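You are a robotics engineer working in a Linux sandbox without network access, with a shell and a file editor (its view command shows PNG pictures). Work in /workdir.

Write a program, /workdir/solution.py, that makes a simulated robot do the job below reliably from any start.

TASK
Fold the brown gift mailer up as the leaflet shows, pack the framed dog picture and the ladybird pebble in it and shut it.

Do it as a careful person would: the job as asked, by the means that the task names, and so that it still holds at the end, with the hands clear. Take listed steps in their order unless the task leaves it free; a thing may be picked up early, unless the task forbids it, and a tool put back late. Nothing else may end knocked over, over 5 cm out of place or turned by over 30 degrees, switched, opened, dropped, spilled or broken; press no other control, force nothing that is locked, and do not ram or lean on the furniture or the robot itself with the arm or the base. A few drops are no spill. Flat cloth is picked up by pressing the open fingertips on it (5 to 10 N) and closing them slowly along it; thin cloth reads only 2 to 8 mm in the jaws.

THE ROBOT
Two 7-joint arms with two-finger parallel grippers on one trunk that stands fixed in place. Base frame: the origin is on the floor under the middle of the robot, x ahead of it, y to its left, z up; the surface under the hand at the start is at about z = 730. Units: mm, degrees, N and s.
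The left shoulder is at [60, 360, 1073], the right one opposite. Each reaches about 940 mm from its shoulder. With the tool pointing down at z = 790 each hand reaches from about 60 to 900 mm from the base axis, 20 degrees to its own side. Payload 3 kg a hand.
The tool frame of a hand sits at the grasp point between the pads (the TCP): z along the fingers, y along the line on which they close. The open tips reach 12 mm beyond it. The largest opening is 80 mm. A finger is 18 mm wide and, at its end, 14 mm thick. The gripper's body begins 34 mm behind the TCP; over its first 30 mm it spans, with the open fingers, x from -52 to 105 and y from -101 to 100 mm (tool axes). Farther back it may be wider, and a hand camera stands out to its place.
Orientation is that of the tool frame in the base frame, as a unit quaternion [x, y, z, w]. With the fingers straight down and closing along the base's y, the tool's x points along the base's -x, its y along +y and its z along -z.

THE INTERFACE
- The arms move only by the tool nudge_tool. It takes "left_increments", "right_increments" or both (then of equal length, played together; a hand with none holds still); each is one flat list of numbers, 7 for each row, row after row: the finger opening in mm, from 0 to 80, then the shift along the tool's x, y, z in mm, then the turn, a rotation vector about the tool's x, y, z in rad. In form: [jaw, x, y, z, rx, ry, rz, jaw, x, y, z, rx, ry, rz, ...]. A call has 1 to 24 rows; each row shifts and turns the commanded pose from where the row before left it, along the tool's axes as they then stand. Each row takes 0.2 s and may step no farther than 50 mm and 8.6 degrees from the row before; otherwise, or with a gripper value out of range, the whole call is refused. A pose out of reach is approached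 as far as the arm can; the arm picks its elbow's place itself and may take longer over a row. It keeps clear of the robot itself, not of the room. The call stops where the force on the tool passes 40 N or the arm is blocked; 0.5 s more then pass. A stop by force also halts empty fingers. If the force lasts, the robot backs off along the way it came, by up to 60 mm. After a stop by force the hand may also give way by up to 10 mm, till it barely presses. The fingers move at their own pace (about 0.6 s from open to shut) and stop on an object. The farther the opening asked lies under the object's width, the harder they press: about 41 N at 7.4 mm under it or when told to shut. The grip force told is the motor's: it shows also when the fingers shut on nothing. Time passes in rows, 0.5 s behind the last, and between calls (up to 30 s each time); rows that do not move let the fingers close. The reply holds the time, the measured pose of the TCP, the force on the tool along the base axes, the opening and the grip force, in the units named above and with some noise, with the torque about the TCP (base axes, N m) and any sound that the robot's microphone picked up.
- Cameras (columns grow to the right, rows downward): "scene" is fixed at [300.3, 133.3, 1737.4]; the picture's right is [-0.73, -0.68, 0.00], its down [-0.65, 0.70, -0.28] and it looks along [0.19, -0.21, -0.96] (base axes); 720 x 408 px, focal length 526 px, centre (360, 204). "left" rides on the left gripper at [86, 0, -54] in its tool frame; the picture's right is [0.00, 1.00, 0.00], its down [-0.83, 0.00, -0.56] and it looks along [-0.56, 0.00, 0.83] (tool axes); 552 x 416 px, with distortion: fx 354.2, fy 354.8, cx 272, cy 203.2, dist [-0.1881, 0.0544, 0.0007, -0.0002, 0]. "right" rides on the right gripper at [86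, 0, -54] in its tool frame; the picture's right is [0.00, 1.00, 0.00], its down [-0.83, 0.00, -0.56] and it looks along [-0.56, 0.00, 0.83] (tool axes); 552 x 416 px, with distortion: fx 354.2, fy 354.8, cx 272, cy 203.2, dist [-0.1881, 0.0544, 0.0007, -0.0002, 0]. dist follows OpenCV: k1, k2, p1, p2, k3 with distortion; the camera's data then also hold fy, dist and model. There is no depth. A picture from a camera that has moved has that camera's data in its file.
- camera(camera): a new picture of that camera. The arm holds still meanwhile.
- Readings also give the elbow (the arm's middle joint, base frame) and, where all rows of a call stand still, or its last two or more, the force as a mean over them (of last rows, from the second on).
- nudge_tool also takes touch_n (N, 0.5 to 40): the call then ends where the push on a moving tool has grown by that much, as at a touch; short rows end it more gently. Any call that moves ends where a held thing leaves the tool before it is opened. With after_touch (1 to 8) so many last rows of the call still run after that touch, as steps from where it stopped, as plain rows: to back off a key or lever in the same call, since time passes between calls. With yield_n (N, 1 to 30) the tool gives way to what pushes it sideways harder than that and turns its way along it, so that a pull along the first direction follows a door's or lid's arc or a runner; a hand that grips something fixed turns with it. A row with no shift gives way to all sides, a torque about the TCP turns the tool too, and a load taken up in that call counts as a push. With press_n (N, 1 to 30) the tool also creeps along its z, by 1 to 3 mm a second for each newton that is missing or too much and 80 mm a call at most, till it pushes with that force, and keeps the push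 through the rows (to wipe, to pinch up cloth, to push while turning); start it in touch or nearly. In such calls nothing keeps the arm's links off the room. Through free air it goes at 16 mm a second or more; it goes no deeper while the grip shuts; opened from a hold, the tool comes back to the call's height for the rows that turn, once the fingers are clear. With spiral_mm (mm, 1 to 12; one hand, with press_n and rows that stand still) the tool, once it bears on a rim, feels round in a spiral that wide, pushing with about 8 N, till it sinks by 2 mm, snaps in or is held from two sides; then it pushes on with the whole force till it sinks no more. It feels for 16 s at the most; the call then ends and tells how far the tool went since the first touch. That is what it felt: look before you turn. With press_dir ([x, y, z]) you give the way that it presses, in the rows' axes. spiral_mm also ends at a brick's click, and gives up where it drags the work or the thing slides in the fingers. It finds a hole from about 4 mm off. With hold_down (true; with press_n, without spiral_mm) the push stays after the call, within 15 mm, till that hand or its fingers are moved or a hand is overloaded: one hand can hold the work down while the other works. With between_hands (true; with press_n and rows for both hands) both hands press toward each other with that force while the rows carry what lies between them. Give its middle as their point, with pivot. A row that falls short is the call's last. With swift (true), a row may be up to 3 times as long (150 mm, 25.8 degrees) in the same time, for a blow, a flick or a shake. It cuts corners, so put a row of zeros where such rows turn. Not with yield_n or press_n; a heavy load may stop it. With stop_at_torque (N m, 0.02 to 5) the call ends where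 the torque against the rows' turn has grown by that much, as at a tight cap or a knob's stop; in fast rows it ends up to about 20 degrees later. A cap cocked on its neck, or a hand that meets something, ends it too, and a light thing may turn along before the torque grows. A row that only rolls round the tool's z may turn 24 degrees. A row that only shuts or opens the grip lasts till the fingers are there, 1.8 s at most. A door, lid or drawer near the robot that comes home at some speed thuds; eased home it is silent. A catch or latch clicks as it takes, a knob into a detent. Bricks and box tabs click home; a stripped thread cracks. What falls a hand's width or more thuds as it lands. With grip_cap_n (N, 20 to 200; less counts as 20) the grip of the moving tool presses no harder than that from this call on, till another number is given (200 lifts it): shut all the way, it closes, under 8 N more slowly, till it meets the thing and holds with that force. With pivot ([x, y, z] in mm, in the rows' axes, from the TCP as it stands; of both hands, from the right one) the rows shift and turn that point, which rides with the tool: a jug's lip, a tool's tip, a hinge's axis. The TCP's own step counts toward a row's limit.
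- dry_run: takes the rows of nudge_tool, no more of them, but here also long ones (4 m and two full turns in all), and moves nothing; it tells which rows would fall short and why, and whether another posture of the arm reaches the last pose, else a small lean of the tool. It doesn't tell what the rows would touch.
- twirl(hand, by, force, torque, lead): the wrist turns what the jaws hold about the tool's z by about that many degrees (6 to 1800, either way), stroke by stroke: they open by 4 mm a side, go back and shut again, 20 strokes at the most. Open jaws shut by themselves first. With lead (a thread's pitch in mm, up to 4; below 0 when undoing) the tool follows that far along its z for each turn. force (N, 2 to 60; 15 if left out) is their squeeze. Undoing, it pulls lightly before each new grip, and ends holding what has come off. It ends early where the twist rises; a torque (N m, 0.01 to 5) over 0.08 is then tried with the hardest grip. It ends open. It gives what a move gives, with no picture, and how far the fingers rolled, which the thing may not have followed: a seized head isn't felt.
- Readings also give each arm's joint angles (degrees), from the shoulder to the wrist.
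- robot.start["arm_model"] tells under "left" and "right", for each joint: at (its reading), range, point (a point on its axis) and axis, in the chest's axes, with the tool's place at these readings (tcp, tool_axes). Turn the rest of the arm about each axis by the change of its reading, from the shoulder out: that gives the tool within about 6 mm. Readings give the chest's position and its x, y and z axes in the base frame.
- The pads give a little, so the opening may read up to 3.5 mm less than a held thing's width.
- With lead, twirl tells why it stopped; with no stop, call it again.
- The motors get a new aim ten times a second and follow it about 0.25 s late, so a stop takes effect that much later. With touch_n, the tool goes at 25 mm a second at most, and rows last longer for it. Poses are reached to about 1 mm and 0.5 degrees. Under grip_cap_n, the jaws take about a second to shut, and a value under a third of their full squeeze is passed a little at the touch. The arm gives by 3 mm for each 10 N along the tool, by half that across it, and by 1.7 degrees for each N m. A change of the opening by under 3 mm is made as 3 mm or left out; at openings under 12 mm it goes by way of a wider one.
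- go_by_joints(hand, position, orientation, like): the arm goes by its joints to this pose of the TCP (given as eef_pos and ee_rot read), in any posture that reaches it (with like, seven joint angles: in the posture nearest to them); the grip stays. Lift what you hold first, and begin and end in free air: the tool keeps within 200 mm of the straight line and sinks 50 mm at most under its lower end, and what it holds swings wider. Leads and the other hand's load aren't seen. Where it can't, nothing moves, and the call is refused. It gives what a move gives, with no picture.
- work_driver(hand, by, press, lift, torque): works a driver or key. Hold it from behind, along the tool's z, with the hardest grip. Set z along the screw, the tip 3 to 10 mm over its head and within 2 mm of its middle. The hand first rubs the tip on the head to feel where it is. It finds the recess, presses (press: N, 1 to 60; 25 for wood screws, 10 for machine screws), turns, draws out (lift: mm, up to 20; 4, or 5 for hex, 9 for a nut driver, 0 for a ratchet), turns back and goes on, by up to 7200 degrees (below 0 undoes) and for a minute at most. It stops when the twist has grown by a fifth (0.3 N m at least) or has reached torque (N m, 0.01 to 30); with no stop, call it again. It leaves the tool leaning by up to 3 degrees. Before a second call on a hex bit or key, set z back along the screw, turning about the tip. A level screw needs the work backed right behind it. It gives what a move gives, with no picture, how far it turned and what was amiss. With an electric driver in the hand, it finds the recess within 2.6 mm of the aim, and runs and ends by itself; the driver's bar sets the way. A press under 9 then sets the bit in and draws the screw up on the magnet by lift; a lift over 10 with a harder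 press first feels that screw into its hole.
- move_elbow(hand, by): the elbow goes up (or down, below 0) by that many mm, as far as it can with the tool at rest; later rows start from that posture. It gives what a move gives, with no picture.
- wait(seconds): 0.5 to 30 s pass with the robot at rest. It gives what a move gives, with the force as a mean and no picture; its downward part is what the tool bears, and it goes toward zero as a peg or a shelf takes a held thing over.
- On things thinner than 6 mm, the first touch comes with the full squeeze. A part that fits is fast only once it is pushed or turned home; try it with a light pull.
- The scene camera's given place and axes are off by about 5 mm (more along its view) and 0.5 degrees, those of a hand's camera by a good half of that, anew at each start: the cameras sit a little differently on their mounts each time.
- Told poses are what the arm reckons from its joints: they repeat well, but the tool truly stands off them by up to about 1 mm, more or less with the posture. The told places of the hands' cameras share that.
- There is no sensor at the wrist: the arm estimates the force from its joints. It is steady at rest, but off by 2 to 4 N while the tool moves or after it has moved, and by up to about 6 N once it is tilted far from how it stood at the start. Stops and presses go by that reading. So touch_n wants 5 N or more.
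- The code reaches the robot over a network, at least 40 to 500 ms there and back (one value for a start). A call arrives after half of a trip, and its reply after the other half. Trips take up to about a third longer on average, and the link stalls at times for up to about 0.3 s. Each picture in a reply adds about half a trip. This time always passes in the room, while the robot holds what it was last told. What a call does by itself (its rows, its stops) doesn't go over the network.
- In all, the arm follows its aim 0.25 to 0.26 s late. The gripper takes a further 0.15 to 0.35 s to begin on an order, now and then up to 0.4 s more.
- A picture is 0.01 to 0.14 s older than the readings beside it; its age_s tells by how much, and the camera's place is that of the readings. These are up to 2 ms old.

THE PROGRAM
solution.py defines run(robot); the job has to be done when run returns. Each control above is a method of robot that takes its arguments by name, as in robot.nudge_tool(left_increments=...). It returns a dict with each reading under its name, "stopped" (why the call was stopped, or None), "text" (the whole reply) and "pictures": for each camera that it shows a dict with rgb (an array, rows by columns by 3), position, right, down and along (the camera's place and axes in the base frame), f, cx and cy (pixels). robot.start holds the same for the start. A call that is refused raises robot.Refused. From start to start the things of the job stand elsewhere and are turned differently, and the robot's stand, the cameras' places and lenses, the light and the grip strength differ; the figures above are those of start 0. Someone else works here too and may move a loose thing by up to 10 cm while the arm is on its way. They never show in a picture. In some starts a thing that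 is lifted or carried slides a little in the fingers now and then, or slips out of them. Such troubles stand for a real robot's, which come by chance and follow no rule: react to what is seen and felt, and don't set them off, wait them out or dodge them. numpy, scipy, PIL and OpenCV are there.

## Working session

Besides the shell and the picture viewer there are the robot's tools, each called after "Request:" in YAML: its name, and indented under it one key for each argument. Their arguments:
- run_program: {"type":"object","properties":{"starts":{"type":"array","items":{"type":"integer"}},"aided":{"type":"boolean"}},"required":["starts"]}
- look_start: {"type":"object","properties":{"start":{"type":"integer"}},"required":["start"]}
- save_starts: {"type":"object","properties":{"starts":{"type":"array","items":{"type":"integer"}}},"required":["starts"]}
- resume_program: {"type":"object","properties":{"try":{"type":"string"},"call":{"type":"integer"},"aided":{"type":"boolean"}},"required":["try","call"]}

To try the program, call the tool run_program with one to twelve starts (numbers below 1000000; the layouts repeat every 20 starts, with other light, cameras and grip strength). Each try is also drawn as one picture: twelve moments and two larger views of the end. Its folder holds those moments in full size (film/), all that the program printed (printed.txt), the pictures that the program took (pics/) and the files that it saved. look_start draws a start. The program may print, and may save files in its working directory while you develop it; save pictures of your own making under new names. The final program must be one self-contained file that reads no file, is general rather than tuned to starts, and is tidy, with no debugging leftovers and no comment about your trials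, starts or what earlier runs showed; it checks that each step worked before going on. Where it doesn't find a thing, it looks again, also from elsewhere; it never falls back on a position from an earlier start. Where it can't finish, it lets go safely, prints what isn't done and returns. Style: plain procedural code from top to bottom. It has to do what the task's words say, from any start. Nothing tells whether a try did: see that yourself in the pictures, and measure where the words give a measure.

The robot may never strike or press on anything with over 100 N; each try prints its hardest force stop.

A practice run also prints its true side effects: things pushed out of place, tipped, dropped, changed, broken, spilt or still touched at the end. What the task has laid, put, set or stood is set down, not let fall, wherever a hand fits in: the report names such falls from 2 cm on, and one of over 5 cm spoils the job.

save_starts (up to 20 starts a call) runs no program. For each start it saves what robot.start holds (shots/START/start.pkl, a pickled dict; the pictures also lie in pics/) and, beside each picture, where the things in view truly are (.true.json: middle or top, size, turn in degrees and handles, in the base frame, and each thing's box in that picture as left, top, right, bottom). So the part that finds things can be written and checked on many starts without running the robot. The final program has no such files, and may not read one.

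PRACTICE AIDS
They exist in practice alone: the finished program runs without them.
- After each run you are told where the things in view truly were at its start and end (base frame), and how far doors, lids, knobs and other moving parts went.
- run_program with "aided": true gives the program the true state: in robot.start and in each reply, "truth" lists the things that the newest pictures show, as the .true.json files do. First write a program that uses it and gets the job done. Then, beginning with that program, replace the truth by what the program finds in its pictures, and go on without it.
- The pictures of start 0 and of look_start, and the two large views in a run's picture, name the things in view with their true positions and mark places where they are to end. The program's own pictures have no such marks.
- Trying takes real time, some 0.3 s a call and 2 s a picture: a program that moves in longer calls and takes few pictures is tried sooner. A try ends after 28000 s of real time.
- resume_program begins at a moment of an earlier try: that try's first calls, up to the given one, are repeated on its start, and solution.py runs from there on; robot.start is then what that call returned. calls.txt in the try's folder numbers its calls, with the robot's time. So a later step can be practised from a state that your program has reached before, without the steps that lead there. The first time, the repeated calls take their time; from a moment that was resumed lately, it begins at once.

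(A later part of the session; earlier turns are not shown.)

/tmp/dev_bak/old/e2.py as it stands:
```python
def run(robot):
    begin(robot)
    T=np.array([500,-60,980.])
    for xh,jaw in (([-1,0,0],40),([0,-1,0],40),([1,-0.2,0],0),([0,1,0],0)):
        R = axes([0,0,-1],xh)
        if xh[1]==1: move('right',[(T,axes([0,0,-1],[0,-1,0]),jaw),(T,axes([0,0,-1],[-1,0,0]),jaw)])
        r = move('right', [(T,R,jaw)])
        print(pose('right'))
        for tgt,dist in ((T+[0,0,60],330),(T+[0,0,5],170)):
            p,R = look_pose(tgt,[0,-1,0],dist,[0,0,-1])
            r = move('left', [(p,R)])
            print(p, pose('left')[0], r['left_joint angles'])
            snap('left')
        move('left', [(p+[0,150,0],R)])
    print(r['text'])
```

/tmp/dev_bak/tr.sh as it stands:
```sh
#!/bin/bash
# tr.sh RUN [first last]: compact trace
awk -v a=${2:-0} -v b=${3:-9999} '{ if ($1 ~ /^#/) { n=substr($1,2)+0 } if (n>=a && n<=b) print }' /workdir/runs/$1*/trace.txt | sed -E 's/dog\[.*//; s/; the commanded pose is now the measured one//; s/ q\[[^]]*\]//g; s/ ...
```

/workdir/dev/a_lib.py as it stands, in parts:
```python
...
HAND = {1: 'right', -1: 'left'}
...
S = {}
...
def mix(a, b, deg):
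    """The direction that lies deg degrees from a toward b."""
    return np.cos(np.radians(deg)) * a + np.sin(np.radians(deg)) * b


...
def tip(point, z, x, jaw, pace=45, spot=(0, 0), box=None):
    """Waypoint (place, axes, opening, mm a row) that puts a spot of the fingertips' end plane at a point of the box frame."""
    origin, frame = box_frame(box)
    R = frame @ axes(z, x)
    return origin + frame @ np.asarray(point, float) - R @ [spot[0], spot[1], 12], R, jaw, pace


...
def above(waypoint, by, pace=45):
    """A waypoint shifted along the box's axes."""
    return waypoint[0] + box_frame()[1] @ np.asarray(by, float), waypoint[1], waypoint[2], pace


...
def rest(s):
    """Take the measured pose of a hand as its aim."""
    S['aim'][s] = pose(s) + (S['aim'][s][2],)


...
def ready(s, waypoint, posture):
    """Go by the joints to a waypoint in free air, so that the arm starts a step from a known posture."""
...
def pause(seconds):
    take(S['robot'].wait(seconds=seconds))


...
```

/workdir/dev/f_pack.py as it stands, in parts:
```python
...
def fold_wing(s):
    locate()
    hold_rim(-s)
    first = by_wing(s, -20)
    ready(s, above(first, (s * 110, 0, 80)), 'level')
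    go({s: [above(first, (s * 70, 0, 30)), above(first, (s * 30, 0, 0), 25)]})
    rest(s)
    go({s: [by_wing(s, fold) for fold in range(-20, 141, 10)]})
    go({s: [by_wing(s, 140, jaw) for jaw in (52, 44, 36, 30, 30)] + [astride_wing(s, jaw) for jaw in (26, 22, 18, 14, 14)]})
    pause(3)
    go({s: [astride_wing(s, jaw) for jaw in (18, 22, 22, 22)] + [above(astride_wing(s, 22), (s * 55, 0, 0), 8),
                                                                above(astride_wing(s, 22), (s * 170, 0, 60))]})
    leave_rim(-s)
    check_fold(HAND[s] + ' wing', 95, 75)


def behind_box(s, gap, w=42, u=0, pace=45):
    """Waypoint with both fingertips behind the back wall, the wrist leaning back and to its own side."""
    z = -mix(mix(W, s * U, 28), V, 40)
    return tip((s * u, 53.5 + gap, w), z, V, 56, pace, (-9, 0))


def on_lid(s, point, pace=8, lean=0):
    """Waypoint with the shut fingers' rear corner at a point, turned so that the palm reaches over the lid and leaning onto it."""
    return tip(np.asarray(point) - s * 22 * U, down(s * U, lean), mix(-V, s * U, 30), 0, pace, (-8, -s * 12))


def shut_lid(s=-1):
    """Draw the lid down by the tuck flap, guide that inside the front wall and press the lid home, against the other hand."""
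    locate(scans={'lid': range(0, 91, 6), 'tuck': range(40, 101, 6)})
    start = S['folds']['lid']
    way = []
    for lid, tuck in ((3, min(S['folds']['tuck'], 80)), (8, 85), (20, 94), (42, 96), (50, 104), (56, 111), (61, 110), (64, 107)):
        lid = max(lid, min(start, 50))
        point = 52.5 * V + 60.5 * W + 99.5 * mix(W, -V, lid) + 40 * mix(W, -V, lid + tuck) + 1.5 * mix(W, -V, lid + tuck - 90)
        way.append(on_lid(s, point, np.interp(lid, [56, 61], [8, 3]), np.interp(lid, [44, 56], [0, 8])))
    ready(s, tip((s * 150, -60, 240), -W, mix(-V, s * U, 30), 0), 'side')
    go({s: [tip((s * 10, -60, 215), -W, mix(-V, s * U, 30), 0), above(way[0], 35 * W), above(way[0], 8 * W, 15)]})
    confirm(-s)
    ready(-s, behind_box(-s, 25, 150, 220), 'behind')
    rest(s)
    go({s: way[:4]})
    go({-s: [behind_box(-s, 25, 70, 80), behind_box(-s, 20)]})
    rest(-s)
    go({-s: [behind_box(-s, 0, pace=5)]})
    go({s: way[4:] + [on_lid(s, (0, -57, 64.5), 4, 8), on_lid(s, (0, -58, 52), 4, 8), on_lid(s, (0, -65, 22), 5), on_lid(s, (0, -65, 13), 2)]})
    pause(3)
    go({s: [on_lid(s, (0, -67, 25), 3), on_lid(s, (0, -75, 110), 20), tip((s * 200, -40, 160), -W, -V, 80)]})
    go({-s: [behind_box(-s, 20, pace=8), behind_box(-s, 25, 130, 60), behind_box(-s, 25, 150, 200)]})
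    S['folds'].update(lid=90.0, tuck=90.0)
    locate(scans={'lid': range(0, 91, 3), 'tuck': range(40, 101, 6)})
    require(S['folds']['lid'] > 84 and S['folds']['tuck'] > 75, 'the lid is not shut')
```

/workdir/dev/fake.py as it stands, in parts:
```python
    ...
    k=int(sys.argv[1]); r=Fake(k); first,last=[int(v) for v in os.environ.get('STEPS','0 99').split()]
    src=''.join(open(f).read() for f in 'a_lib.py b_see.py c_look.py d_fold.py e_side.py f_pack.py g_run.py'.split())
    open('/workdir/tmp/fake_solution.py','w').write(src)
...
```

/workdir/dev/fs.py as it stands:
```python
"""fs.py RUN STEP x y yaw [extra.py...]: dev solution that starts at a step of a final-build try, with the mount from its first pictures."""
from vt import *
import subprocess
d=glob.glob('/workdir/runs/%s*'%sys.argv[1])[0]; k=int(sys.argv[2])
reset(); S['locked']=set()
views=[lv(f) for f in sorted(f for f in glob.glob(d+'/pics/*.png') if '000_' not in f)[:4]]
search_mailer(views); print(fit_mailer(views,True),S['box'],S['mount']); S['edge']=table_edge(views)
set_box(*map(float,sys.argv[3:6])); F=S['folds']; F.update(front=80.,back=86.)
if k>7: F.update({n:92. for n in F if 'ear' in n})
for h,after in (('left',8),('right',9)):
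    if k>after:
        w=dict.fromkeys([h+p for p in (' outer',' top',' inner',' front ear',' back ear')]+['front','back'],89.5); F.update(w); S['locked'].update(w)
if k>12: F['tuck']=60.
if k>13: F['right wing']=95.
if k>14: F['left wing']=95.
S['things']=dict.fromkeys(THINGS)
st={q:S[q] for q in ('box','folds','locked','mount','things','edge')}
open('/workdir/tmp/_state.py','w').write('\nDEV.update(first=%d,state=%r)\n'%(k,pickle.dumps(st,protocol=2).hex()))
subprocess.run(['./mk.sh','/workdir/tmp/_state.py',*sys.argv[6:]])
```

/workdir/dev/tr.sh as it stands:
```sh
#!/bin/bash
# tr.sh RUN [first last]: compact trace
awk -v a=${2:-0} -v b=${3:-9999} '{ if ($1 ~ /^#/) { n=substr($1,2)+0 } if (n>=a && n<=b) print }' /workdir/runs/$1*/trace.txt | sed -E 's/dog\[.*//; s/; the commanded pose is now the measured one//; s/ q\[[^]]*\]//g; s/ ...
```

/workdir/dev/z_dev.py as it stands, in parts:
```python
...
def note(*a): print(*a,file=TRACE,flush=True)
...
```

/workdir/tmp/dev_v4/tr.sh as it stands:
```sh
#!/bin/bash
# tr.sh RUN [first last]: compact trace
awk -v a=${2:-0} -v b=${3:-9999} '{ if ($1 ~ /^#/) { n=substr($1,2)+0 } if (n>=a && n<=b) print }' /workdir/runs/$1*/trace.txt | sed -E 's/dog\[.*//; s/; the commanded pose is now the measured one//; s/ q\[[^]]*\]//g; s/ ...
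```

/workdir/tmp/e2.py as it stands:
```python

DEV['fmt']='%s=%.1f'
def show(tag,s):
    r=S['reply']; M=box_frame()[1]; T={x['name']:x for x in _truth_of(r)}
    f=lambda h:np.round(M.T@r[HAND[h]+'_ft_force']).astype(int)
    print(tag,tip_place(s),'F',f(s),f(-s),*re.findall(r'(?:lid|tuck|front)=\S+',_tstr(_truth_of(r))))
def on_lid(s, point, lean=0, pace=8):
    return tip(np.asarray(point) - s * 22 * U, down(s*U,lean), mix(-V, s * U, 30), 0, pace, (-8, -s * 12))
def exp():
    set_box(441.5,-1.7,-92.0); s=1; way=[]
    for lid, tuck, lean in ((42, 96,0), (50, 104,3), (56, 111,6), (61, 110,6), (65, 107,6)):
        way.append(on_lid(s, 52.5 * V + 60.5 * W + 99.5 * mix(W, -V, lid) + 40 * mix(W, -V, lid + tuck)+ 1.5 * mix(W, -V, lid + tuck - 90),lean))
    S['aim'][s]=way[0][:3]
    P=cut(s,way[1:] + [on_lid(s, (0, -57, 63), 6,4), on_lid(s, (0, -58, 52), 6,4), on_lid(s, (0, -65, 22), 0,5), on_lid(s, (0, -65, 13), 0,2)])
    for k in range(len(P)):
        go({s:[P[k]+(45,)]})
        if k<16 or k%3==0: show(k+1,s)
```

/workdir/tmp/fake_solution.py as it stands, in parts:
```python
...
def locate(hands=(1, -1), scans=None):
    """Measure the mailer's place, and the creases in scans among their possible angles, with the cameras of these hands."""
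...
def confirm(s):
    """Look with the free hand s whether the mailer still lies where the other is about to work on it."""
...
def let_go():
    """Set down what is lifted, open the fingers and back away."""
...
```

```bash
cd /workdir/dev; DROP='s/[LR](inner|outer|top|frontear|backear)=[0-9.]+ //g; s/ t0 / /' W=220 ./tr.sh 069 | grep -v 'cam right' | head -50; grep -h "fit" ../runs/069*/trace.txt | head
```

```text
== 15 shut the lid from call 0
#1 t994 shut_lid:1296>locate:589>retire:554  |r tip[224.8 7.9 320.1] F[ 0 0 -2] o79.9 g0 |l tip[-225. -7.8 320. ] F[1 1 1] o79.7 g0  || T[468.   0. 731.] y-89.0 Lwing=96.0 Rwing=95.2 tuck=61.1 
#3 cam left shut_lid:1296>locate:593 T[468.   0. 731.] y-89.0 Lwing=96.0 Rwing=95.2 tuck=61.1 
   fit 0.86 [468.    0.2 -89.1] tuck=63 Rwing=95 Lwing=96 
#4 t998 go_by shut_lid:1303>ready:216  |l tip[-149.7 -59.9 239.6] F[1 0 1] o79.7 g0  || T[468.   0. 731.] y-89.0 back=89.8 front=90.1 Lwing=96.0 Rwing=95.2 tuck=61.1 
#5 t1000 shut_lid:1304  |l tip[ 27.9 -1.8 185.5] F[ 1 -2 2] o0.0 g16  || T[468.   0. 731.] y-89.0 back=89.8 front=90.1 Lwing=96.0 Rwing=95.2 tuck=62.8 
#6 t1001 shut_lid:1305>confirm:602>retire:554  |r tip[224.4 -3.2 320.3] F[ 1 0 -2] o79.9 g0  || T[468.   0. 731.] y-89.0 back=89.8 front=90.1 Lwing=96.0 Rwing=95.2 tuck=62.6 
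   fit 0.78 [468.7  -0.6 -89.6] tuck=62 Rwing=95 Lwing=95 
#8 t1005 go_by shut_lid:1306>ready:216  |r tip[216.8 85.7 144.9] F[ 0 1 -1] o79.9 g0  || T[468.   0. 731.] y-89.0 back=89.8 front=90.1 Lwing=96.0 Rwing=95.2 tuck=62.9 
#9 t1006 shut_lid:1308  |l tip[ 28.5 -2.3 177.6] F[0 0 1] o0.0 g16  || T[468.   0. 731.] y-89.0 back=89.8 front=90.1 Lwing=96.0 Rwing=95.2 tuck=72.5 
#11 t1008 shut_lid:1308  |l tip[ 28.2 -14.9 158.6] F[1 0 3] o0.0 g16  || T[468.   0. 731.] y-89.0 back=90.0 front=90.1 Lwing=96.0 lid=5.2 Rwing=95.2 tuck=87.6 
#13 t1010 shut_lid:1308  |l tip[ 28.6 -31.8 139.7] F[0 2 2] o0.0 g16  || T[468.  -1. 731.] y-89.0 back=91.3 front=90.1 Lwing=96.0 lid=14.5 Rwing=95.2 tuck=97.6 
#15 t1013 shut_lid:1308  |l tip[ 27.7 -55.4 105.9] F[ 0 -1 2] o0.0 g16  || T[469.  -1. 731.] y-89.0 back=91.3 front=90.1 Lwing=96.0 lid=34.7 Rwing=95.2 tuck=101.7 
#17 t1015 shut_lid:1309  |r tip[-2. 79.7 36.8] F[ 1 3 -1] o55.9 g0  || T[469.  -1. 731.] y-89.0 back=91.3 front=90.1 Lwing=96.0 lid=33.7 Rwing=95.2 tuck=102.1 
#18 t1017 shut_lid:1311  |r tip[-2.9 60.9 37. ] F[ 1 2 -1] o56.2 g0  || T[469.  -1. 731.] y-89.0 back=91.3 front=90.1 Lwing=96.0 lid=33.6 Rwing=95.2 tuck=102.0 
#19 t1018 shut_lid:1312  |l tip[ 28.2 -56.9 91.9] F[ 2 -5 7] o0.0 g16  || T[469.  -1. 732.] y-88.0 back=90.7 front=90.1 Lwing=95.9 lid=41.5 Rwing=95.1 tuck=106.4 
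#21 t1020 shut_lid:1312  |l tip[ 27.4 -54.6 79.1] F[ 0 -5 4] o0.0 g16  || T[470.   0. 731.] y-90.0 back=90.8 front=90.1 Lwing=95.9 lid=55.4 Rwing=95.1 tuck=111.1 
#23 t1022 shut_lid:1312  |l tip[ 28. -57.4 71.4] F[ 1 -6 5] o0.0 g16  || T[470.   0. 731.] y-90.0 back=90.4 front=90.1 Lwing=95.9 lid=60.9 Rwing=95.1 tuck=107.5 
#25 t1023 shut_lid:1312  |l tip[ 27.8 -59.4 66.3] F[ 1 -7 6] o0.0 g16  || T[470.   0. 731.] y-90.0 back=90.2 front=90.1 Lwing=95.9 lid=64.3 Rwing=95.1 tuck=104.7 
#27 t1025 shut_lid:1312  |l tip[ 27.7 -69.6 65.7] F[1 0 2] o0.0 g16  || T[468.   0. 735.] y-90.0 t3 back=90.8 front=88.6 lid=65.1 Rwing=95.1 tuck=103.8 
#29 t1027 shut_lid:1312  |l tip[ 27.5 -71.1 52.9] F[ 1 -2 2] o0.0 g16  || T[468.   0. 731.] y-90.0 back=91.0 front=89.0 Lwing=95.9 lid=73.0 Rwing=95.1 tuck=101.9 
#31 t1030 shut_lid:1312  |l tip[ 27.5 -78. 21.7] F[1 0 1] o0.0 g16  || T[468.   0. 731.] y-90.0 back=91.1 front=89.3 Lwing=95.9 lid=85.2 Rwing=95.1 tuck=94.1 
#33 t1032 shut_lid:1312  |l tip[ 27.2 -77.6 13.4] F[ 1 -1 4] o0.0 g15  || T[468.   0. 731.] y-90.0 back=91.0 front=89.3 Lwing=95.9 lid=89.9 Rwing=95.1 tuck=89.7 
#35 t1036 wait shut_lid:1313>pause:225   || T[468.   0. 731.] y-90.0 back=91.0 front=89.3 Lwing=95.9 lid=89.9 Rwing=95.1 tuck=89.7 
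#36 t1041 shut_lid:1314  |l tip[-199.5 -39.2 160.5] F[2 0 0] o79.9 g0  || T[468.   0. 731.] y-90.0 back=91.0 Lwing=95.9 lid=89.9 Rwing=95.1 
#37 t1044 shut_lid:1315  |r tip[197.1 85.6 145.1] F[0 1 0] o55.9 g0  || T[468.   0. 731.] y-90.0 Lwing=95.9 Rwing=95.1 
#38 t1047 go_by shut_lid:1317>locate:589>retire:553>ready:216  |r tip[225. -3.8 319.8] F[ 0 0 -3] o55.9 g0  || T[468.   0. 731.] y-90.0 back=91.0 front=89.3 Lwing=95.9 lid=89.9 Rwing=95.1 tuck=89.7 
#39 t1052 go_by shut_lid:1317>locate:589>retire:553>ready:216  |l tip[-225. 3.5 320.4] F[0 0 0] o79.9 g0  || T[468.   0. 731.] y-90.0 Lwing=95.9 Rwing=95.1 
#40 t1053 shut_lid:1317>locate:589>retire:554  |r tip[224.8 -3.4 320.2] F[ 1 0 -1] o79.9 g0 |l tip[-225. 3.6 319.3] F[ 1 -1 1] o79.9 g0  || T[468.   0. 731.] y-90.0 Lwing=95.9 Rwing=95.1 
#42 cam left shut_lid:1317>locate:593 T[468.   0. 731.] y-90.0 Lwing=95.9 Rwing=95.1 
   fit 0.77 [467.2   1.6 -89.9] lid=90 tuck=90 Rwing=95 Lwing=96 
#43 cam scene  T[468.   0. 731.] y-90.0 back=91.0 front=89.3 Lwing=95.9 lid=89.9 Rwing=95.1 tuck=89.7
   fit 0.86 [468.    0.2 -89.1] tuck=63 Rwing=95 Lwing=96 
   fit 0.78 [468.7  -0.6 -89.6] tuck=62 Rwing=95 Lwing=95 
   fit 0.77 [467.2   1.6 -89.9] lid=90 tuck=90 Rwing=95 Lwing=96 
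```

```bash
cd /workdir/dev; cat > /workdir/tmp/e1.py <<'E'
DEV.update(tries=1,fmt='%s=%.1f')
E
python3 fs.py 067_start206 15 466 4 -92 /workdir/tmp/e1.py
```

```text
0.9525806179080663 [523.8 -47.1 -78.6] {'right': array([-2.4,  1.3,  3.7, -0.1,  0.6,  0.1]), 'left': array([ 2.3, -2.6,  4.5, -0.2, -0.2, -0.3])}
```

Request:
resume_program:
  try: "067_start206"
  call: 454
  aided: true

```text
start 206: the program ran to its end; ended at 1044 s after 22 calls; force stops 0; side effects: none; picture: runs/070_start206/film.png
truly, at the start (base frame, mm): brown gift mailer middle [524.0, -47.0, 731.0], turned -79.0 degrees; framed dog picture middle [671.0, -284.0, 738.0], turned -162.0 degrees; brown gift mailer inside top [528.0, -47.0, 733.0], turned -79.0 degrees; ladybird pebble middle [664.0, 275.0, 740.0], turned -77.0 degrees; brown gift mailer right inner wall middle [559.0, -222.0, 731.0], turned to -0.0 degrees (shut 90.0, open 0.0); brown gift mailer right front ear middle [466.0, -164.0, 731.0], turned to -0.0 degrees (shut 90.0, open 0.0); brown gift mailer right wall top middle [553.0, -190.0, 731.0], turned to -0.0 degrees (shut 90.0, open 0.0); brown gift mailer right outer wall middle [546.0, -158.0, 731.0], turned to -0.0 degrees (shut 90.0, open 0.0); brown gift mailer left back ear middle [582.0, 69.0, 731.0], turned to 0.0 degrees (shut 90.0, open 0.0); brown gift mailer left inner wall middle [489.0, 127.0, 731.0], turned to -0.0 degrees (shut 90.0, open 0.0); brown gift mailer left wall top middle [495.0, 96.0, 731.0], turned to -0.0 degrees (shut 90.0, open 0.0); brown gift mailer left lid wing middle [663.0, 76.0, 731.0], turned to 0.0 degrees (shut 90.0, open 0.0); brown gift mailer left outer wall middle [502.0, 63.0, 731.0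], turned to -0.0 degrees (shut 90.0, open 0.0); brown gift mailer front wall middle [445.0, -63.0, 731.0], turned to 0.0 degrees (shut 90.0, open 0.0); brown gift mailer right back ear middle [622.0, -132.0, 731.0], turned to 0.0 degrees (shut 90.0, open 0.0); brown gift mailer back wall middle [603.0, -31.0, 731.0], turned to -0.0 degrees (shut 90.0, open 0.0)
truly, at the end (base frame, mm): brown gift mailer middle [467.0, -1.0, 731.0], turned -90.0 degrees; framed dog picture middle [468.0, -28.0, 741.0], turned -175.0 degrees; brown gift mailer inside top [471.0, -1.0, 733.0], turned -90.0 degrees; ladybird pebble middle [458.0, 22.0, 743.0], turned -3.0 degrees; brown gift mailer right lid wing middle [488.0, -72.0, 836.0], turned to 95.1 degrees (shut 90.0, open 0.0); brown gift mailer left lid wing middle [489.0, 70.0, 836.0], turned to 90.9 degrees (shut 90.0, open 0.0); brown gift mailer tuck flap middle [474.0, -1.0, 893.0], turned to 68.8 degrees (shut 90.0, open 0.0); brown gift mailer right wall top middle [467.0, -82.0, 791.0], turned to 88.5 degrees (shut 90.0, open 0.0); brown gift mailer left wall top middle [468.0, 79.0, 791.0], turned to 87.8 degrees (shut 90.0, open 0.0); brown gift mailer lid middle [509.0, -2.0, 840.0], turned to 11.2 degrees (shut 90.0, open 0.0); brown gift mailer right outer wall middle [467.0, -85.0, 761.0], turned to 89.5 degrees (shut 90.0, open 0.0); brown gift mailer left outer wall middle [468.0, 82.0, 761.0], turned to 89.5 degrees (shut 90.0, open 0.0); brown gift mailer right inner wall middle [467.0, -78.0, 762.0], turned to 90.8 degrees (shut 90.0, open 0.0); brown gift mailer left inner wall middle [468.0, 75.0, 762.0], turned to 91.5 degrees (shut 90.0, open 0.0); brown gift mailer right front ear middle [438.0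, -81.0, 759.0], turned to 89.4 degrees (shut 90.0, open 0.0); brown gift mailer left front ear middle [439.0, 79.0, 759.0], turned to 89.4 degrees (shut 90.0, open 0.0)
truly, parts that move: brown gift mailer right inner wall turns from 90 (shut) to 0 (open) degrees: -0 at the start, -0 to 90.8 on the way, 90.8 at the end; brown gift mailer right front ear turns from 90 (shut) to 0 (open) degrees: -0 at the start, -0 to 89.4 on the way, 89.4 at the end; brown gift mailer right wall top turns from 90 (shut) to 0 (open) degrees: -0 at the start, -0 to 88.6 on the way, 88.5 at the end; brown gift mailer right outer wall turns from 90 (shut) to 0 (open) degrees: -0 at the start, -0 to 89.5 on the way, 89.5 at the end; brown gift mailer left back ear turns from 90 (shut) to 0 (open) degrees: 0 at the start, 0 to 89.4 on the way, 89.4 at the end; brown gift mailer left inner wall turns from 90 (shut) to 0 (open) degrees: -0 at the start, -0 to 91.5 on the way, 91.5 at the end; brown gift mailer left wall top turns from 90 (shut) to 0 (open) degrees: -0 at the start, -0 to 88 on the way, 87.8 at the end; brown gift mailer left lid wing turns from 90 (shut) to 0 (open) degrees: 0 at the start, 0 to 96 on the way, 90.9 at the end
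TROUBLE 15 shut the lid call 21 the lid is not shut ['shut_lid:1318']
GAVE UP
```

```bash
cd /workdir/dev; DROP='s/[LR](inner|outer|top|frontear|backear)=[0-9.]+ //g; s/ t0 / /' W=220 ./tr.sh 070 9 17| grep -v 'cam right'
```

```text
#9 t1009 shut_lid:1308  |l tip[ 28.1 -55.2 105.5] F[2 1 3] o0.0 g16  || T[468.   0. 731.] y-89.0 back=91.3 front=90.1 Lwing=96.0 lid=33.8 Rwing=95.2 tuck=103.0 
#10 t1012 shut_lid:1309  |r tip[-1.4 80.2 36. ] F[0 1 0] o55.9 g0  || T[469.   0. 731.] y-89.0 back=90.9 front=90.1 Lwing=95.9 lid=15.7 Rwing=95.1 tuck=86.2 
#11 t1014 shut_lid:1311  |r tip[-4. 60.5 37. ] F[1 3 0] o55.9 g0  || T[469.   0. 731.] y-89.0 back=90.7 front=90.1 Lwing=95.9 lid=15.8 Rwing=95.1 tuck=83.6 
#12 t1020 shut_lid:1312  |l tip[ 27.6 -76.5 25.9] F[ 1 -2 1] o0.0 g16  || T[468.  -1. 732.] y-90.0 back=89.8 front=90.1 Lwing=90.9 lid=11.1 
#13 t1022 shut_lid:1312  |l tip[ 28.1 -77.1 13.5] F[ 0 -2 6] o0.0 g16  || T[468.  -1. 731.] y-90.0 back=89.7 front=90.2 Lwing=90.9 lid=8.8 
#14 t1025 wait shut_lid:1313>pause:225   || T[468.  -1. 731.] y-90.0 back=89.7 front=90.2 Lwing=90.9 lid=8.8 
#15 t1030 shut_lid:1314  |l tip[-199.7 -38.8 159.6] F[1 0 0] o79.9 g0  || T[467.  -1. 731.] y-90.0 back=89.7 Lwing=90.9 lid=11.2 Rwing=95.1 
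#16 t1033 shut_lid:1315  |r tip[195.8 84.6 145.3] F[-1 0 -1] o55.9 g0  || T[467.  -1. 731.] y-90.0 Lwing=90.9 Rwing=95.1 tuck=68.8 
#17 t1036 go_by shut_lid:1317>locate:589>retire:553>ready:216  |r tip[225. -3.5 320.3] F[ 1 0 -2] o55.9 g0  || T[467.  -1. 731.] y-90.0 back=89.7 front=90.2 Lwing=90.9 lid=11.2 Rwing=95.1 tuck=68.8 
```

```bash
cd /workdir/dev; python3 - <<'E'
import re
p='f_pack.py'; s=open(p).read()
old=s[s.index("    locate(scans={'lid': range(0, 91, 6), 'tuck': range(40, 101, 6)})\n    start = S['folds']['lid']"):s.index("    pause(3)\n    go({s: [on_lid(s, (0, -67, 25), 3)")]
new='''    locate(scans={'lid': range(0, 91, 6), 'tuck': range(40, 101, 6)})
    for side in HAND:
        if S['folds'][HAND[side] + ' wing'] < 92 and S['folds']['lid'] < 20:
            fold_wing(side)
    start = S['folds']['lid']
    way = []
    for lid, tuck, reach in ((3, min(S['folds']['tuck'], 80), 32), (8, 88, 32), (20, 98, 32), (32, 101, 32), (42, 102, 33),
                             (50, 106, 36), (56, 111, 40), (61, 110, 40), (64, 107, 40)):
        lid = max(lid, min(start, 50))
        point = 52.5 * V + 60.5 * W + 99.5 * mix(W, -V, lid) + reach * mix(W, -V, lid + tuck) + 1.5 * mix(W, -V, lid + tuck - 90)
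        way.append(on_lid(s, point, np.interp(lid, [56, 61], [8, 3]), np.interp(lid, [44, 56], [0, 8])))
    ready(s, tip((s * 150, -60, 240), -W, mix(-V, s * U, 30), 0), 'side')
    go({s: [tip((s * 10, -60, 215), -W, mix(-V, s * U, 30), 0), above(way[0], 35 * W), above(way[0], 8 * W, 15)]})
    confirm(-s)
    ready(-s, behind_box(-s, 25, 150, 220), 'behind')
    rest(s)
    go({s: way[:3]})
    go({-s: [behind_box(-s, 25, 70, 80), behind_box(-s, 20)]})
    rest(-s)
    go({-s: [behind_box(-s, 0, pace=5)]})
    go({s: way[3:] + [on_lid(s, (0, -57, 64.5), 4, 8), on_lid(s, (0, -58, 52), 4, 8), on_lid(s, (0, -65, 22), 5), on_lid(s, (0, -65, 13), 2)]})
'''
open('/workdir/tmp/old_shut.py','w').write(s[s.index('def shut_lid'):].replace('def shut_lid','def old_shut'))
s=s.replace(old,new); open(p,'w').write(s)
E
cat > /workdir/tmp/e1.py <<'E'
DEV.update(tries=1,fmt='%s=%.1f')
_go=go
def go(ways,carrying=False,**o):
    if len(ways)==1 and -1 in ways and len(ways[-1])==10:
        w=ways[-1]
        for part in (w[:2],w[2:4],w[4:6],w[6:7],w[7:]): _go({-1:part},carrying,**o)
    else: _go(ways,carrying,**o)
E
python3 fs.py 067_start206 15 466 4 -92 /workdir/tmp/e1.py
```

```text
0.9525806179080663 [523.8 -47.1 -78.6] {'right': array([-2.4,  1.3,  3.7, -0.1,  0.6,  0.1]), 'left': array([ 2.3, -2.6,  4.5, -0.2, -0.2, -0.3])}
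```

Request:
resume_program:
  try: "067_start206"
  call: 454
  aided: true

```text
start 206: the program ran to its end; ended at 1044 s after 25 calls; force stops 0; side effects: none; picture: runs/071_start206/film.png
truly, at the start (base frame, mm): brown gift mailer middle [524.0, -47.0, 731.0], turned -79.0 degrees; framed dog picture middle [671.0, -284.0, 738.0], turned -162.0 degrees; brown gift mailer inside top [528.0, -47.0, 733.0], turned -79.0 degrees; ladybird pebble middle [664.0, 275.0, 740.0], turned -77.0 degrees; brown gift mailer right inner wall middle [559.0, -222.0, 731.0], turned to -0.0 degrees (shut 90.0, open 0.0); brown gift mailer right front ear middle [466.0, -164.0, 731.0], turned to -0.0 degrees (shut 90.0, open 0.0); brown gift mailer right wall top middle [553.0, -190.0, 731.0], turned to -0.0 degrees (shut 90.0, open 0.0); brown gift mailer right outer wall middle [546.0, -158.0, 731.0], turned to -0.0 degrees (shut 90.0, open 0.0); brown gift mailer left back ear middle [582.0, 69.0, 731.0], turned to 0.0 degrees (shut 90.0, open 0.0); brown gift mailer left inner wall middle [489.0, 127.0, 731.0], turned to -0.0 degrees (shut 90.0, open 0.0); brown gift mailer left wall top middle [495.0, 96.0, 731.0], turned to -0.0 degrees (shut 90.0, open 0.0); brown gift mailer left lid wing middle [663.0, 76.0, 731.0], turned to 0.0 degrees (shut 90.0, open 0.0); brown gift mailer left outer wall middle [502.0, 63.0, 731.0], turned to -0.0 degrees (shut 90.0, open 0.0); brown gift mailer front wall middle [445.0, -63.0, 731.0], turned to 0.0 degrees (shut 90.0, open 0.0); brown gift mailer right back ear middle [622.0, -132.0, 731.0], turned to 0.0 degrees (shut 90.0, open 0.0); brown gift mailer back wall middle [603.0, -31.0, 731.0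], turned to -0.0 degrees (shut 90.0, open 0.0)
truly, at the end (base frame, mm): brown gift mailer middle [468.0, 0.0, 731.0], turned -89.0 degrees; brown gift mailer right wall top middle [469.0, -80.0, 791.0], turned to 88.5 degrees (shut 90.0, open 0.0); brown gift mailer left wall top middle [467.0, 80.0, 791.0], turned to 87.8 degrees (shut 90.0, open 0.0); brown gift mailer right lid wing middle [470.0, -70.0, 768.0], turned to 95.1 degrees (shut 90.0, open 0.0); brown gift mailer right outer wall middle [469.0, -84.0, 761.0], turned to 89.5 degrees (shut 90.0, open 0.0); brown gift mailer left outer wall middle [467.0, 84.0, 761.0], turned to 89.5 degrees (shut 90.0, open 0.0); brown gift mailer left lid wing middle [468.0, 70.0, 768.0], turned to 95.9 degrees (shut 90.0, open 0.0); brown gift mailer right inner wall middle [469.0, -76.0, 762.0], turned to 90.8 degrees (shut 90.0, open 0.0); brown gift mailer left inner wall middle [467.0, 76.0, 762.0], turned to 91.5 degrees (shut 90.0, open 0.0); brown gift mailer lid middle [469.0, 0.0, 789.0], turned to 90.2 degrees (shut 90.0, open 0.0); brown gift mailer tuck flap middle [419.0, -1.0, 762.0], turned to 89.4 degrees (shut 90.0, open 0.0); brown gift mailer front wall middle [416.0, -1.0, 761.0], turned to 89.4 degrees (shut 90.0, open 0.0); brown gift mailer back wall middle [519.0, 1.0, 761.0], turned to 91.0 degrees (shut 90.0, open 0.0)
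truly, parts that move: brown gift mailer right inner wall turns from 90 (shut) to 0 (open) degrees: -0 at the start, -0 to 90.8 on the way, 90.8 at the end; brown gift mailer right front ear turns from 90 (shut) to 0 (open) degrees: -0 at the start, -0 to 89.4 on the way, 89.4 at the end; brown gift mailer right wall top turns from 90 (shut) to 0 (open) degrees: -0 at the start, -0 to 88.6 on the way, 88.5 at the end; brown gift mailer right outer wall turns from 90 (shut) to 0 (open) degrees: -0 at the start, -0 to 89.5 on the way, 89.5 at the end; brown gift mailer left back ear turns from 90 (shut) to 0 (open) degrees: 0 at the start, 0 to 89.5 on the way, 89.5 at the end; brown gift mailer left inner wall turns from 90 (shut) to 0 (open) degrees: -0 at the start, -0 to 91.5 on the way, 91.5 at the end; brown gift mailer left wall top turns from 90 (shut) to 0 (open) degrees: -0 at the start, -0 to 88 on the way, 87.8 at the end; brown gift mailer left lid wing turns from 90 (shut) to 0 (open) degrees: 0 at the start, 0 to 96 on the way, 95.9 at the end
END t 1041.6
```

```bash
cd /workdir/dev; DROP='s/[LR](inner|outer|top|frontear|backear)=[0-9.]+ //g; s/ t0 / /' W=220 ./tr.sh 071 5 18| grep -v 'cam right'
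```

```text
#5 t1000 shut_lid:1308  |l tip[ 28.9 5.3 182.5] F[ 0 -1 2] o0.0 g15  || T[468.   0. 731.] y-89.0 back=89.8 front=90.1 Lwing=96.0 Rwing=95.2 tuck=66.4 
#6 t1001 shut_lid:1309>confirm:602>retire:554  |r tip[224.9 -3.2 320. ] F[ 0 0 -2] o79.9 g0  || T[468.   0. 732.] y-89.0 back=89.8 front=90.1 Lwing=96.0 Rwing=95.2 tuck=67.5 
   fit 0.72 [468.7  -0.7 -89.6] tuck=65 Rwing=94 Lwing=96 
#8 t1005 go_by shut_lid:1310>ready:216  |r tip[217.6 85.8 144.5] F[ 0 1 -1] o79.9 g0  || T[468.   0. 731.] y-89.0 back=89.8 front=90.1 Lwing=96.0 Rwing=95.2 tuck=67.2 
#9 t1008 shut_lid:1312  |l tip[ 27.8 -22.6 141.5] F[0 0 2] o0.0 g16  || T[470.   0. 731.] y-89.0 back=91.3 front=90.1 Lwing=96.0 lid=14.8 Rwing=95.2 tuck=99.6 
#10 t1010 shut_lid:1313  |r tip[-1.9 81.4 36.2] F[ 2 4 -2] o55.9 g0  || T[470.   0. 731.] y-89.0 back=91.3 Lwing=96.0 lid=14.9 Rwing=95.2 tuck=100.1 
#11 t1011 shut_lid:1315  |r tip[-3.2 60.3 37.1] F[0 4 0] o55.9 g0  || T[469.   0. 731.] y-88.0 back=91.3 Lwing=96.0 lid=14.4 Rwing=95.2 tuck=101.2 
#12 t1013 shut_lid:1316  |l tip[ 28.3 -46.7 109. ] F[ 0 -1 4] o0.0 g16  || T[468.   0. 731.] y-88.0 back=91.3 front=90.1 Lwing=96.0 lid=37.0 Rwing=95.2 tuck=107.5 
#13 t1015 shut_lid:1316  |l tip[ 27.9 -54.5 78.8] F[ 1 -5 4] o0.0 g15  || T[470.   0. 731.] y-89.0 back=90.6 front=90.1 Lwing=96.0 lid=56.5 Rwing=95.2 tuck=111.1 
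#14 t1017 shut_lid:1316  |l tip[ 28. -59.4 66.7] F[ 1 -6 5] o0.0 g16  || T[470.   0. 732.] y-89.0 back=89.5 front=90.1 Lwing=95.9 lid=65.6 Rwing=95.2 tuck=103.8 
#15 t1019 shut_lid:1316  |l tip[ 27.6 -68.8 65.3] F[1 1 3] o0.0 g16  || T[468.   0. 734.] y-89.0 t3 back=90.3 front=89.3 Lwing=95.9 lid=66.1 Rwing=95.2 tuck=103.7 
#16 t1023 shut_lid:1316  |l tip[ 27.8 -77.1 13.9] F[0 0 4] o0.0 g16  || T[468.   0. 731.] y-89.0 back=91.0 front=89.4 Lwing=95.9 lid=90.2 Rwing=95.1 tuck=89.4 
#17 t1026 wait shut_lid:1317>pause:225   || T[468.   0. 731.] y-89.0 back=91.0 front=89.4 Lwing=95.9 lid=90.2 Rwing=95.1 tuck=89.4 
#18 t1030 shut_lid:1318  |l tip[-200.3 -38.8 159.7] F[1 0 0] o79.9 g0  || T[468.   0. 731.] y-89.0 back=91.0 Lwing=95.9 lid=90.2 Rwing=95.1 
```

```bash
cd /workdir/dev; cat /workdir/tmp/old_shut.py > /workdir/tmp/e1.py; cat >> /workdir/tmp/e1.py <<'E'

DEV.update(tries=2,fmt='%s=%.1f')
def setup():
    try: old_shut()
    except Trouble as e: note('old failed',e); let_go()
DEV['setup']=setup
E
python3 fs.py 067_start206 15 466 4 -92 /workdir/tmp/e1.py
```

```text
0.9525806179080663 [523.8 -47.1 -78.6] {'right': array([-2.4,  1.3,  3.7, -0.1,  0.6,  0.1]), 'left': array([ 2.3, -2.6,  4.5, -0.2, -0.2, -0.3])}
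```

Request:
resume_program:
  try: "067_start206"
  call: 454
  aided: true

```text
start 206: the program ran to its end; ended at 1087 s after 43 calls; force stops 0; side effects: none; picture: runs/072_start206/film.png
truly, at the start (base frame, mm): brown gift mailer middle [524.0, -47.0, 731.0], turned -79.0 degrees; framed dog picture middle [671.0, -284.0, 738.0], turned -162.0 degrees; brown gift mailer inside top [528.0, -47.0, 733.0], turned -79.0 degrees; ladybird pebble middle [664.0, 275.0, 740.0], turned -77.0 degrees; brown gift mailer right inner wall middle [559.0, -222.0, 731.0], turned to -0.0 degrees (shut 90.0, open 0.0); brown gift mailer right front ear middle [466.0, -164.0, 731.0], turned to -0.0 degrees (shut 90.0, open 0.0); brown gift mailer right wall top middle [553.0, -190.0, 731.0], turned to -0.0 degrees (shut 90.0, open 0.0); brown gift mailer right outer wall middle [546.0, -158.0, 731.0], turned to -0.0 degrees (shut 90.0, open 0.0); brown gift mailer left back ear middle [582.0, 69.0, 731.0], turned to 0.0 degrees (shut 90.0, open 0.0); brown gift mailer left inner wall middle [489.0, 127.0, 731.0], turned to -0.0 degrees (shut 90.0, open 0.0); brown gift mailer left wall top middle [495.0, 96.0, 731.0], turned to -0.0 degrees (shut 90.0, open 0.0); brown gift mailer left lid wing middle [663.0, 76.0, 731.0], turned to 0.0 degrees (shut 90.0, open 0.0); brown gift mailer left outer wall middle [502.0, 63.0, 731.0], turned to -0.0 degrees (shut 90.0, open 0.0); brown gift mailer front wall middle [445.0, -63.0, 731.0], turned to 0.0 degrees (shut 90.0, open 0.0); brown gift mailer right back ear middle [622.0, -132.0, 731.0], turned to 0.0 degrees (shut 90.0, open 0.0); brown gift mailer back wall middle [603.0, -31.0, 731.0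], turned to -0.0 degrees (shut 90.0, open 0.0)
truly, at the end (base frame, mm): brown gift mailer middle [469.0, 1.0, 731.0], turned -89.0 degrees; brown gift mailer right wall top middle [470.0, -79.0, 791.0], turned to 88.3 degrees (shut 90.0, open 0.0); brown gift mailer left wall top middle [468.0, 81.0, 791.0], turned to 87.7 degrees (shut 90.0, open 0.0); brown gift mailer right lid wing middle [470.0, -69.0, 768.0], turned to 95.1 degrees (shut 90.0, open 0.0); brown gift mailer right outer wall middle [470.0, -82.0, 761.0], turned to 89.5 degrees (shut 90.0, open 0.0); brown gift mailer left outer wall middle [468.0, 85.0, 761.0], turned to 89.5 degrees (shut 90.0, open 0.0); brown gift mailer left lid wing middle [468.0, 71.0, 768.0], turned to 95.9 degrees (shut 90.0, open 0.0); brown gift mailer right inner wall middle [470.0, -75.0, 762.0], turned to 91.0 degrees (shut 90.0, open 0.0); brown gift mailer left inner wall middle [468.0, 77.0, 762.0], turned to 91.6 degrees (shut 90.0, open 0.0); brown gift mailer lid middle [469.0, 1.0, 789.0], turned to 90.1 degrees (shut 90.0, open 0.0); brown gift mailer tuck flap middle [420.0, 0.0, 762.0], turned to 89.5 degrees (shut 90.0, open 0.0); brown gift mailer front wall middle [417.0, 0.0, 761.0], turned to 89.3 degrees (shut 90.0, open 0.0); brown gift mailer back wall middle [520.0, 2.0, 761.0], turned to 91.0 degrees (shut 90.0, open 0.0)
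truly, parts that move: brown gift mailer right inner wall turns from 90 (shut) to 0 (open) degrees: -0 at the start, -0 to 91 on the way, 91 at the end; brown gift mailer right front ear turns from 90 (shut) to 0 (open) degrees: -0 at the start, -0 to 89.4 on the way, 89.4 at the end; brown gift mailer right wall top turns from 90 (shut) to 0 (open) degrees: -0 at the start, -0 to 88.6 on the way, 88.3 at the end; brown gift mailer right outer wall turns from 90 (shut) to 0 (open) degrees: -0 at the start, -0 to 89.5 on the way, 89.5 at the end; brown gift mailer left back ear turns from 90 (shut) to 0 (open) degrees: 0 at the start, 0 to 89.5 on the way, 89.5 at the end; brown gift mailer left inner wall turns from 90 (shut) to 0 (open) degrees: -0 at the start, -0 to 91.6 on the way, 91.6 at the end; brown gift mailer left wall top turns from 90 (shut) to 0 (open) degrees: -0 at the start, -0 to 88 on the way, 87.7 at the end; brown gift mailer left lid wing turns from 90 (shut) to 0 (open) degrees: 0 at the start, 0 to 96 on the way, 95.9 at the end
END t 1085.5
```

```bash
cd /workdir/dev; DROP='s/[LR](inner|outer|top|frontear|backear)=[0-9.]+ //g; s/ t0 / /; s/back=[0-9.]+ //; s/front=[0-9.]+ //' W=200 ./tr.sh 072 20 80| grep -v 'cam right' | grep -v 'retire\|ready'
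cat > /workdir/tmp/e1.py <<'E'
DEV.update(tries=1,fmt='%s=%.1f')
_loc=locate
def locate(*a,**k):
    v=_loc(*a,**k)
    if not DEV.get('done'): S['box']+=(OFF,0,0); DEV['done']=1
    return v
E
echo "OFF=-2.5" > /workdir/tmp/e2.py; python3 fs.py 067_start206 15 466 4 -92 /workdir/tmp/e1.py /workdir/tmp/e2.py
```

```text
#21 cam left setup:1467>old_shut:1462>locate:593 T[469.   1. 731.] y-89.0 Lwing=95.9 lid=90.0 Rwing=95.1 tuck=89.6 
   fit 0.74 [467.7   2.9 -89.4] lid=90 tuck=90 Rwing=94 Lwing=96 
== 15 shut the lid from call 21
#24 cam left shut_lid:1296>locate:593 T[469.   1. 731.] y-89.0 Lwing=95.9 lid=90.0 Rwing=95.1 tuck=89.6 
   fit 0.78 [467.6   2.7 -89.5] lid=90 tuck=90 Rwing=94 Lwing=96 
#26 t1048 shut_lid:1308  |l tip[ 27.8 -63.1 113.7] F[ 0 -1 2] o0.0 g16  || T[469.   1. 731.] y-89.0 Lwing=95.9 lid=90.0 Rwing=95.1 tuck=89.6 
   fit 0.86 [467.4   0.3 -89.1] lid=90 tuck=90 Rwing=94 Lwing=96 
#30 t1055 shut_lid:1312  |l tip[ 28.2 -54.6 98.4] F[ 0 -1 0] o0.0 g16  || T[469.   1. 731.] y-89.0 Lwing=95.9 lid=90.0 Rwing=95.1 tuck=89.6 
#31 t1057 shut_lid:1313  |r tip[-3. 79.6 36.6] F[0 1 0] o55.9 g0  || T[469.   1. 731.] y-89.0 Lwing=95.9 lid=90.0 Rwing=95.1 tuck=89.6 
#32 t1059 shut_lid:1315  |r tip[-3. 61.4 37.8] F[0 3 0] o55.9 g0  || T[469.   1. 731.] y-89.0 Lwing=95.9 lid=90.0 Rwing=95.1 tuck=89.6 
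#33 t1064 shut_lid:1316  |l tip[ 28.2 -76.3 26.1] F[0 0 0] o0.0 g15  || T[469.   1. 731.] y-89.0 Lwing=95.9 lid=90.0 Rwing=95.1 tuck=89.6 
#34 t1066 shut_lid:1316  |l tip[ 28.6 -76.6 13.9] F[-1 -2 3] o0.0 g15  || T[469.   1. 731.] y-89.0 Lwing=95.9 lid=90.1 Rwing=95.1 tuck=89.5 
#35 t1070 wait shut_lid:1317>pause:225   || T[469.   1. 731.] y-89.0 Lwing=95.9 lid=90.1 Rwing=95.1 tuck=89.5 
#36 t1074 shut_lid:1318  |l tip[-200.3 -39. 158.6] F[ 1 -1 0] o79.9 g0  || T[469.   1. 731.] y-89.0 Lwing=95.9 lid=90.1 Rwing=95.1 tuck=89.5 
#37 t1077 shut_lid:1319  |r tip[197.3 84.2 145.8] F[1 1 0] o55.9 g0  || T[469.   1. 731.] y-89.0 Lwing=95.9 lid=90.1 Rwing=95.1 tuck=89.5 
#42 cam left shut_lid:1321>locate:593 T[469.   1. 731.] y-89.0 Lwing=95.9 lid=90.1 Rwing=95.1 tuck=89.5 
   fit 0.80 [467.4   2.5 -89.6] lid=90 tuck=90 Rwing=94 Lwing=96 
#43 cam scene  T[469.   1. 731.] y-89.0 Lwing=95.9 lid=90.1 Rwing=95.1 tuck=89.5
0.9525806179080663 [523.8 -47.1 -78.6] {'right': array([-2.4,  1.3,  3.7, -0.1,  0.6,  0.1]), 'left': array([ 2.3, -2.6,  4.5, -0.2, -0.2, -0.3])}
```

Request:
resume_program:
  try: "067_start206"
  call: 454
  aided: true

```text
start 206: the program ran to its end; ended at 1042 s after 22 calls; force stops 0; side effects: none; picture: runs/073_start206/film.png
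truly, at the start (base frame, mm): brown gift mailer middle [524.0, -47.0, 731.0], turned -79.0 degrees; framed dog picture middle [671.0, -284.0, 738.0], turned -162.0 degrees; brown gift mailer inside top [528.0, -47.0, 733.0], turned -79.0 degrees; ladybird pebble middle [664.0, 275.0, 740.0], turned -77.0 degrees; brown gift mailer right inner wall middle [559.0, -222.0, 731.0], turned to -0.0 degrees (shut 90.0, open 0.0); brown gift mailer right front ear middle [466.0, -164.0, 731.0], turned to -0.0 degrees (shut 90.0, open 0.0); brown gift mailer right wall top middle [553.0, -190.0, 731.0], turned to -0.0 degrees (shut 90.0, open 0.0); brown gift mailer right outer wall middle [546.0, -158.0, 731.0], turned to -0.0 degrees (shut 90.0, open 0.0); brown gift mailer left back ear middle [582.0, 69.0, 731.0], turned to 0.0 degrees (shut 90.0, open 0.0); brown gift mailer left inner wall middle [489.0, 127.0, 731.0], turned to -0.0 degrees (shut 90.0, open 0.0); brown gift mailer left wall top middle [495.0, 96.0, 731.0], turned to -0.0 degrees (shut 90.0, open 0.0); brown gift mailer left lid wing middle [663.0, 76.0, 731.0], turned to 0.0 degrees (shut 90.0, open 0.0); brown gift mailer left outer wall middle [502.0, 63.0, 731.0], turned to -0.0 degrees (shut 90.0, open 0.0); brown gift mailer front wall middle [445.0, -63.0, 731.0], turned to 0.0 degrees (shut 90.0, open 0.0); brown gift mailer right back ear middle [622.0, -132.0, 731.0], turned to 0.0 degrees (shut 90.0, open 0.0); brown gift mailer back wall middle [603.0, -31.0, 731.0], turned to -0.0 degrees (shut 90.0, open 0.0)
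truly, at the end (base frame, mm): brown gift mailer middle [466.0, 0.0, 731.0], turned -89.0 degrees; brown gift mailer right wall top middle [467.0, -81.0, 791.0], turned to 88.5 degrees (shut 90.0, open 0.0); brown gift mailer left wall top middle [465.0, 80.0, 791.0], turned to 87.9 degrees (shut 90.0, open 0.0); brown gift mailer right lid wing middle [467.0, -71.0, 768.0], turned to 95.1 degrees (shut 90.0, open 0.0); brown gift mailer right outer wall middle [467.0, -84.0, 761.0], turned to 89.5 degrees (shut 90.0, open 0.0); brown gift mailer left outer wall middle [465.0, 83.0, 761.0], turned to 89.5 degrees (shut 90.0, open 0.0); brown gift mailer left lid wing middle [465.0, 69.0, 768.0], turned to 95.9 degrees (shut 90.0, open 0.0); brown gift mailer right inner wall middle [467.0, -77.0, 762.0], turned to 90.8 degrees (shut 90.0, open 0.0); brown gift mailer left inner wall middle [465.0, 76.0, 762.0], turned to 91.4 degrees (shut 90.0, open 0.0); brown gift mailer lid middle [466.0, 0.0, 789.0], turned to 90.1 degrees (shut 90.0, open 0.0); brown gift mailer tuck flap middle [417.0, -1.0, 762.0], turned to 89.5 degrees (shut 90.0, open 0.0); brown gift mailer front wall middle [414.0, -1.0, 761.0], turned to 89.3 degrees (shut 90.0, open 0.0); brown gift mailer back wall middle [517.0, 0.0, 761.0], turned to 91.1 degrees (shut 90.0, open 0.0)
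truly, parts that move: brown gift mailer right inner wall turns from 90 (shut) to 0 (open) degrees: -0 at the start, -0 to 90.8 on the way, 90.8 at the end; brown gift mailer right front ear turns from 90 (shut) to 0 (open) degrees: -0 at the start, -0 to 89.4 on the way, 89.4 at the end; brown gift mailer right wall top turns from 90 (shut) to 0 (open) degrees: -0 at the start, -0 to 88.6 on the way, 88.5 at the end; brown gift mailer right outer wall turns from 90 (shut) to 0 (open) degrees: -0 at the start, -0 to 89.5 on the way, 89.5 at the end; brown gift mailer left back ear turns from 90 (shut) to 0 (open) degrees: 0 at the start, 0 to 89.5 on the way, 89.5 at the end; brown gift mailer left inner wall turns from 90 (shut) to 0 (open) degrees: -0 at the start, -0 to 91.4 on the way, 91.4 at the end; brown gift mailer left wall top turns from 90 (shut) to 0 (open) degrees: -0 at the start, -0 to 88 on the way, 87.9 at the end; brown gift mailer left lid wing turns from 90 (shut) to 0 (open) degrees: 0 at the start, 0 to 96 on the way, 95.9 at the end
END t 1039.8
```

```bash
cd /workdir/dev; DROP='s/[LR](inner|outer|top|frontear|backear)=[0-9.]+ //g; s/ t0 / /' W=200 ./tr.sh 073 9 14| grep -v 'cam right'
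echo "OFF=2.5" > /workdir/tmp/e2.py; python3 fs.py 067_start206 15 466 4 -92 /workdir/tmp/e1.py /workdir/tmp/e2.py
```

```text
#9 t1008 shut_lid:1312  |l tip[ 28.3 -23.5 140.8] F[ 0 -1 4] o0.0 g16  || T[469.   0. 731.] y-89.0 back=91.3 front=90.1 Lwing=96.0 lid=15.1 Rwing=95.2 tuck=98.9 
#10 t1010 shut_lid:1313  |r tip[-1.5 81. 35.8] F[1 4 0] o55.9 g0  || T[469.   0. 731.] y-89.0 back=91.3 Lwing=96.0 lid=14.8 Rwing=95.2 tuck=99.7 
#11 t1012 shut_lid:1315  |r tip[-3.5 60.6 37.5] F[0 3 1] o55.9 g0  || T[467.   0. 731.] y-89.0 back=91.3 Lwing=96.0 lid=13.9 Rwing=95.2 tuck=101.1 
#12 t1017 shut_lid:1316  |l tip[ 28.4 -71.1 52.8] F[1 0 2] o0.0 g16  || T[466.   0. 731.] y-89.0 back=91.3 front=89.3 Lwing=95.9 lid=72.8 Rwing=95.1 tuck=102.3 
#13 t1020 shut_lid:1316  |l tip[ 28.2 -78. 13.8] F[ 0 -1 5] o0.0 g15  || T[466.   0. 731.] y-89.0 back=91.1 front=89.3 Lwing=95.9 lid=90.1 Rwing=95.1 tuck=89.5 
#14 t1024 wait shut_lid:1317>pause:225   || T[466.   0. 731.] y-89.0 back=91.1 front=89.3 Lwing=95.9 lid=90.1 Rwing=95.1 tuck=89.5 
0.9525806179080663 [523.8 -47.1 -78.6] {'right': array([-2.4,  1.3,  3.7, -0.1,  0.6,  0.1]), 'left': array([ 2.3, -2.6,  4.5, -0.2, -0.2, -0.3])}
```

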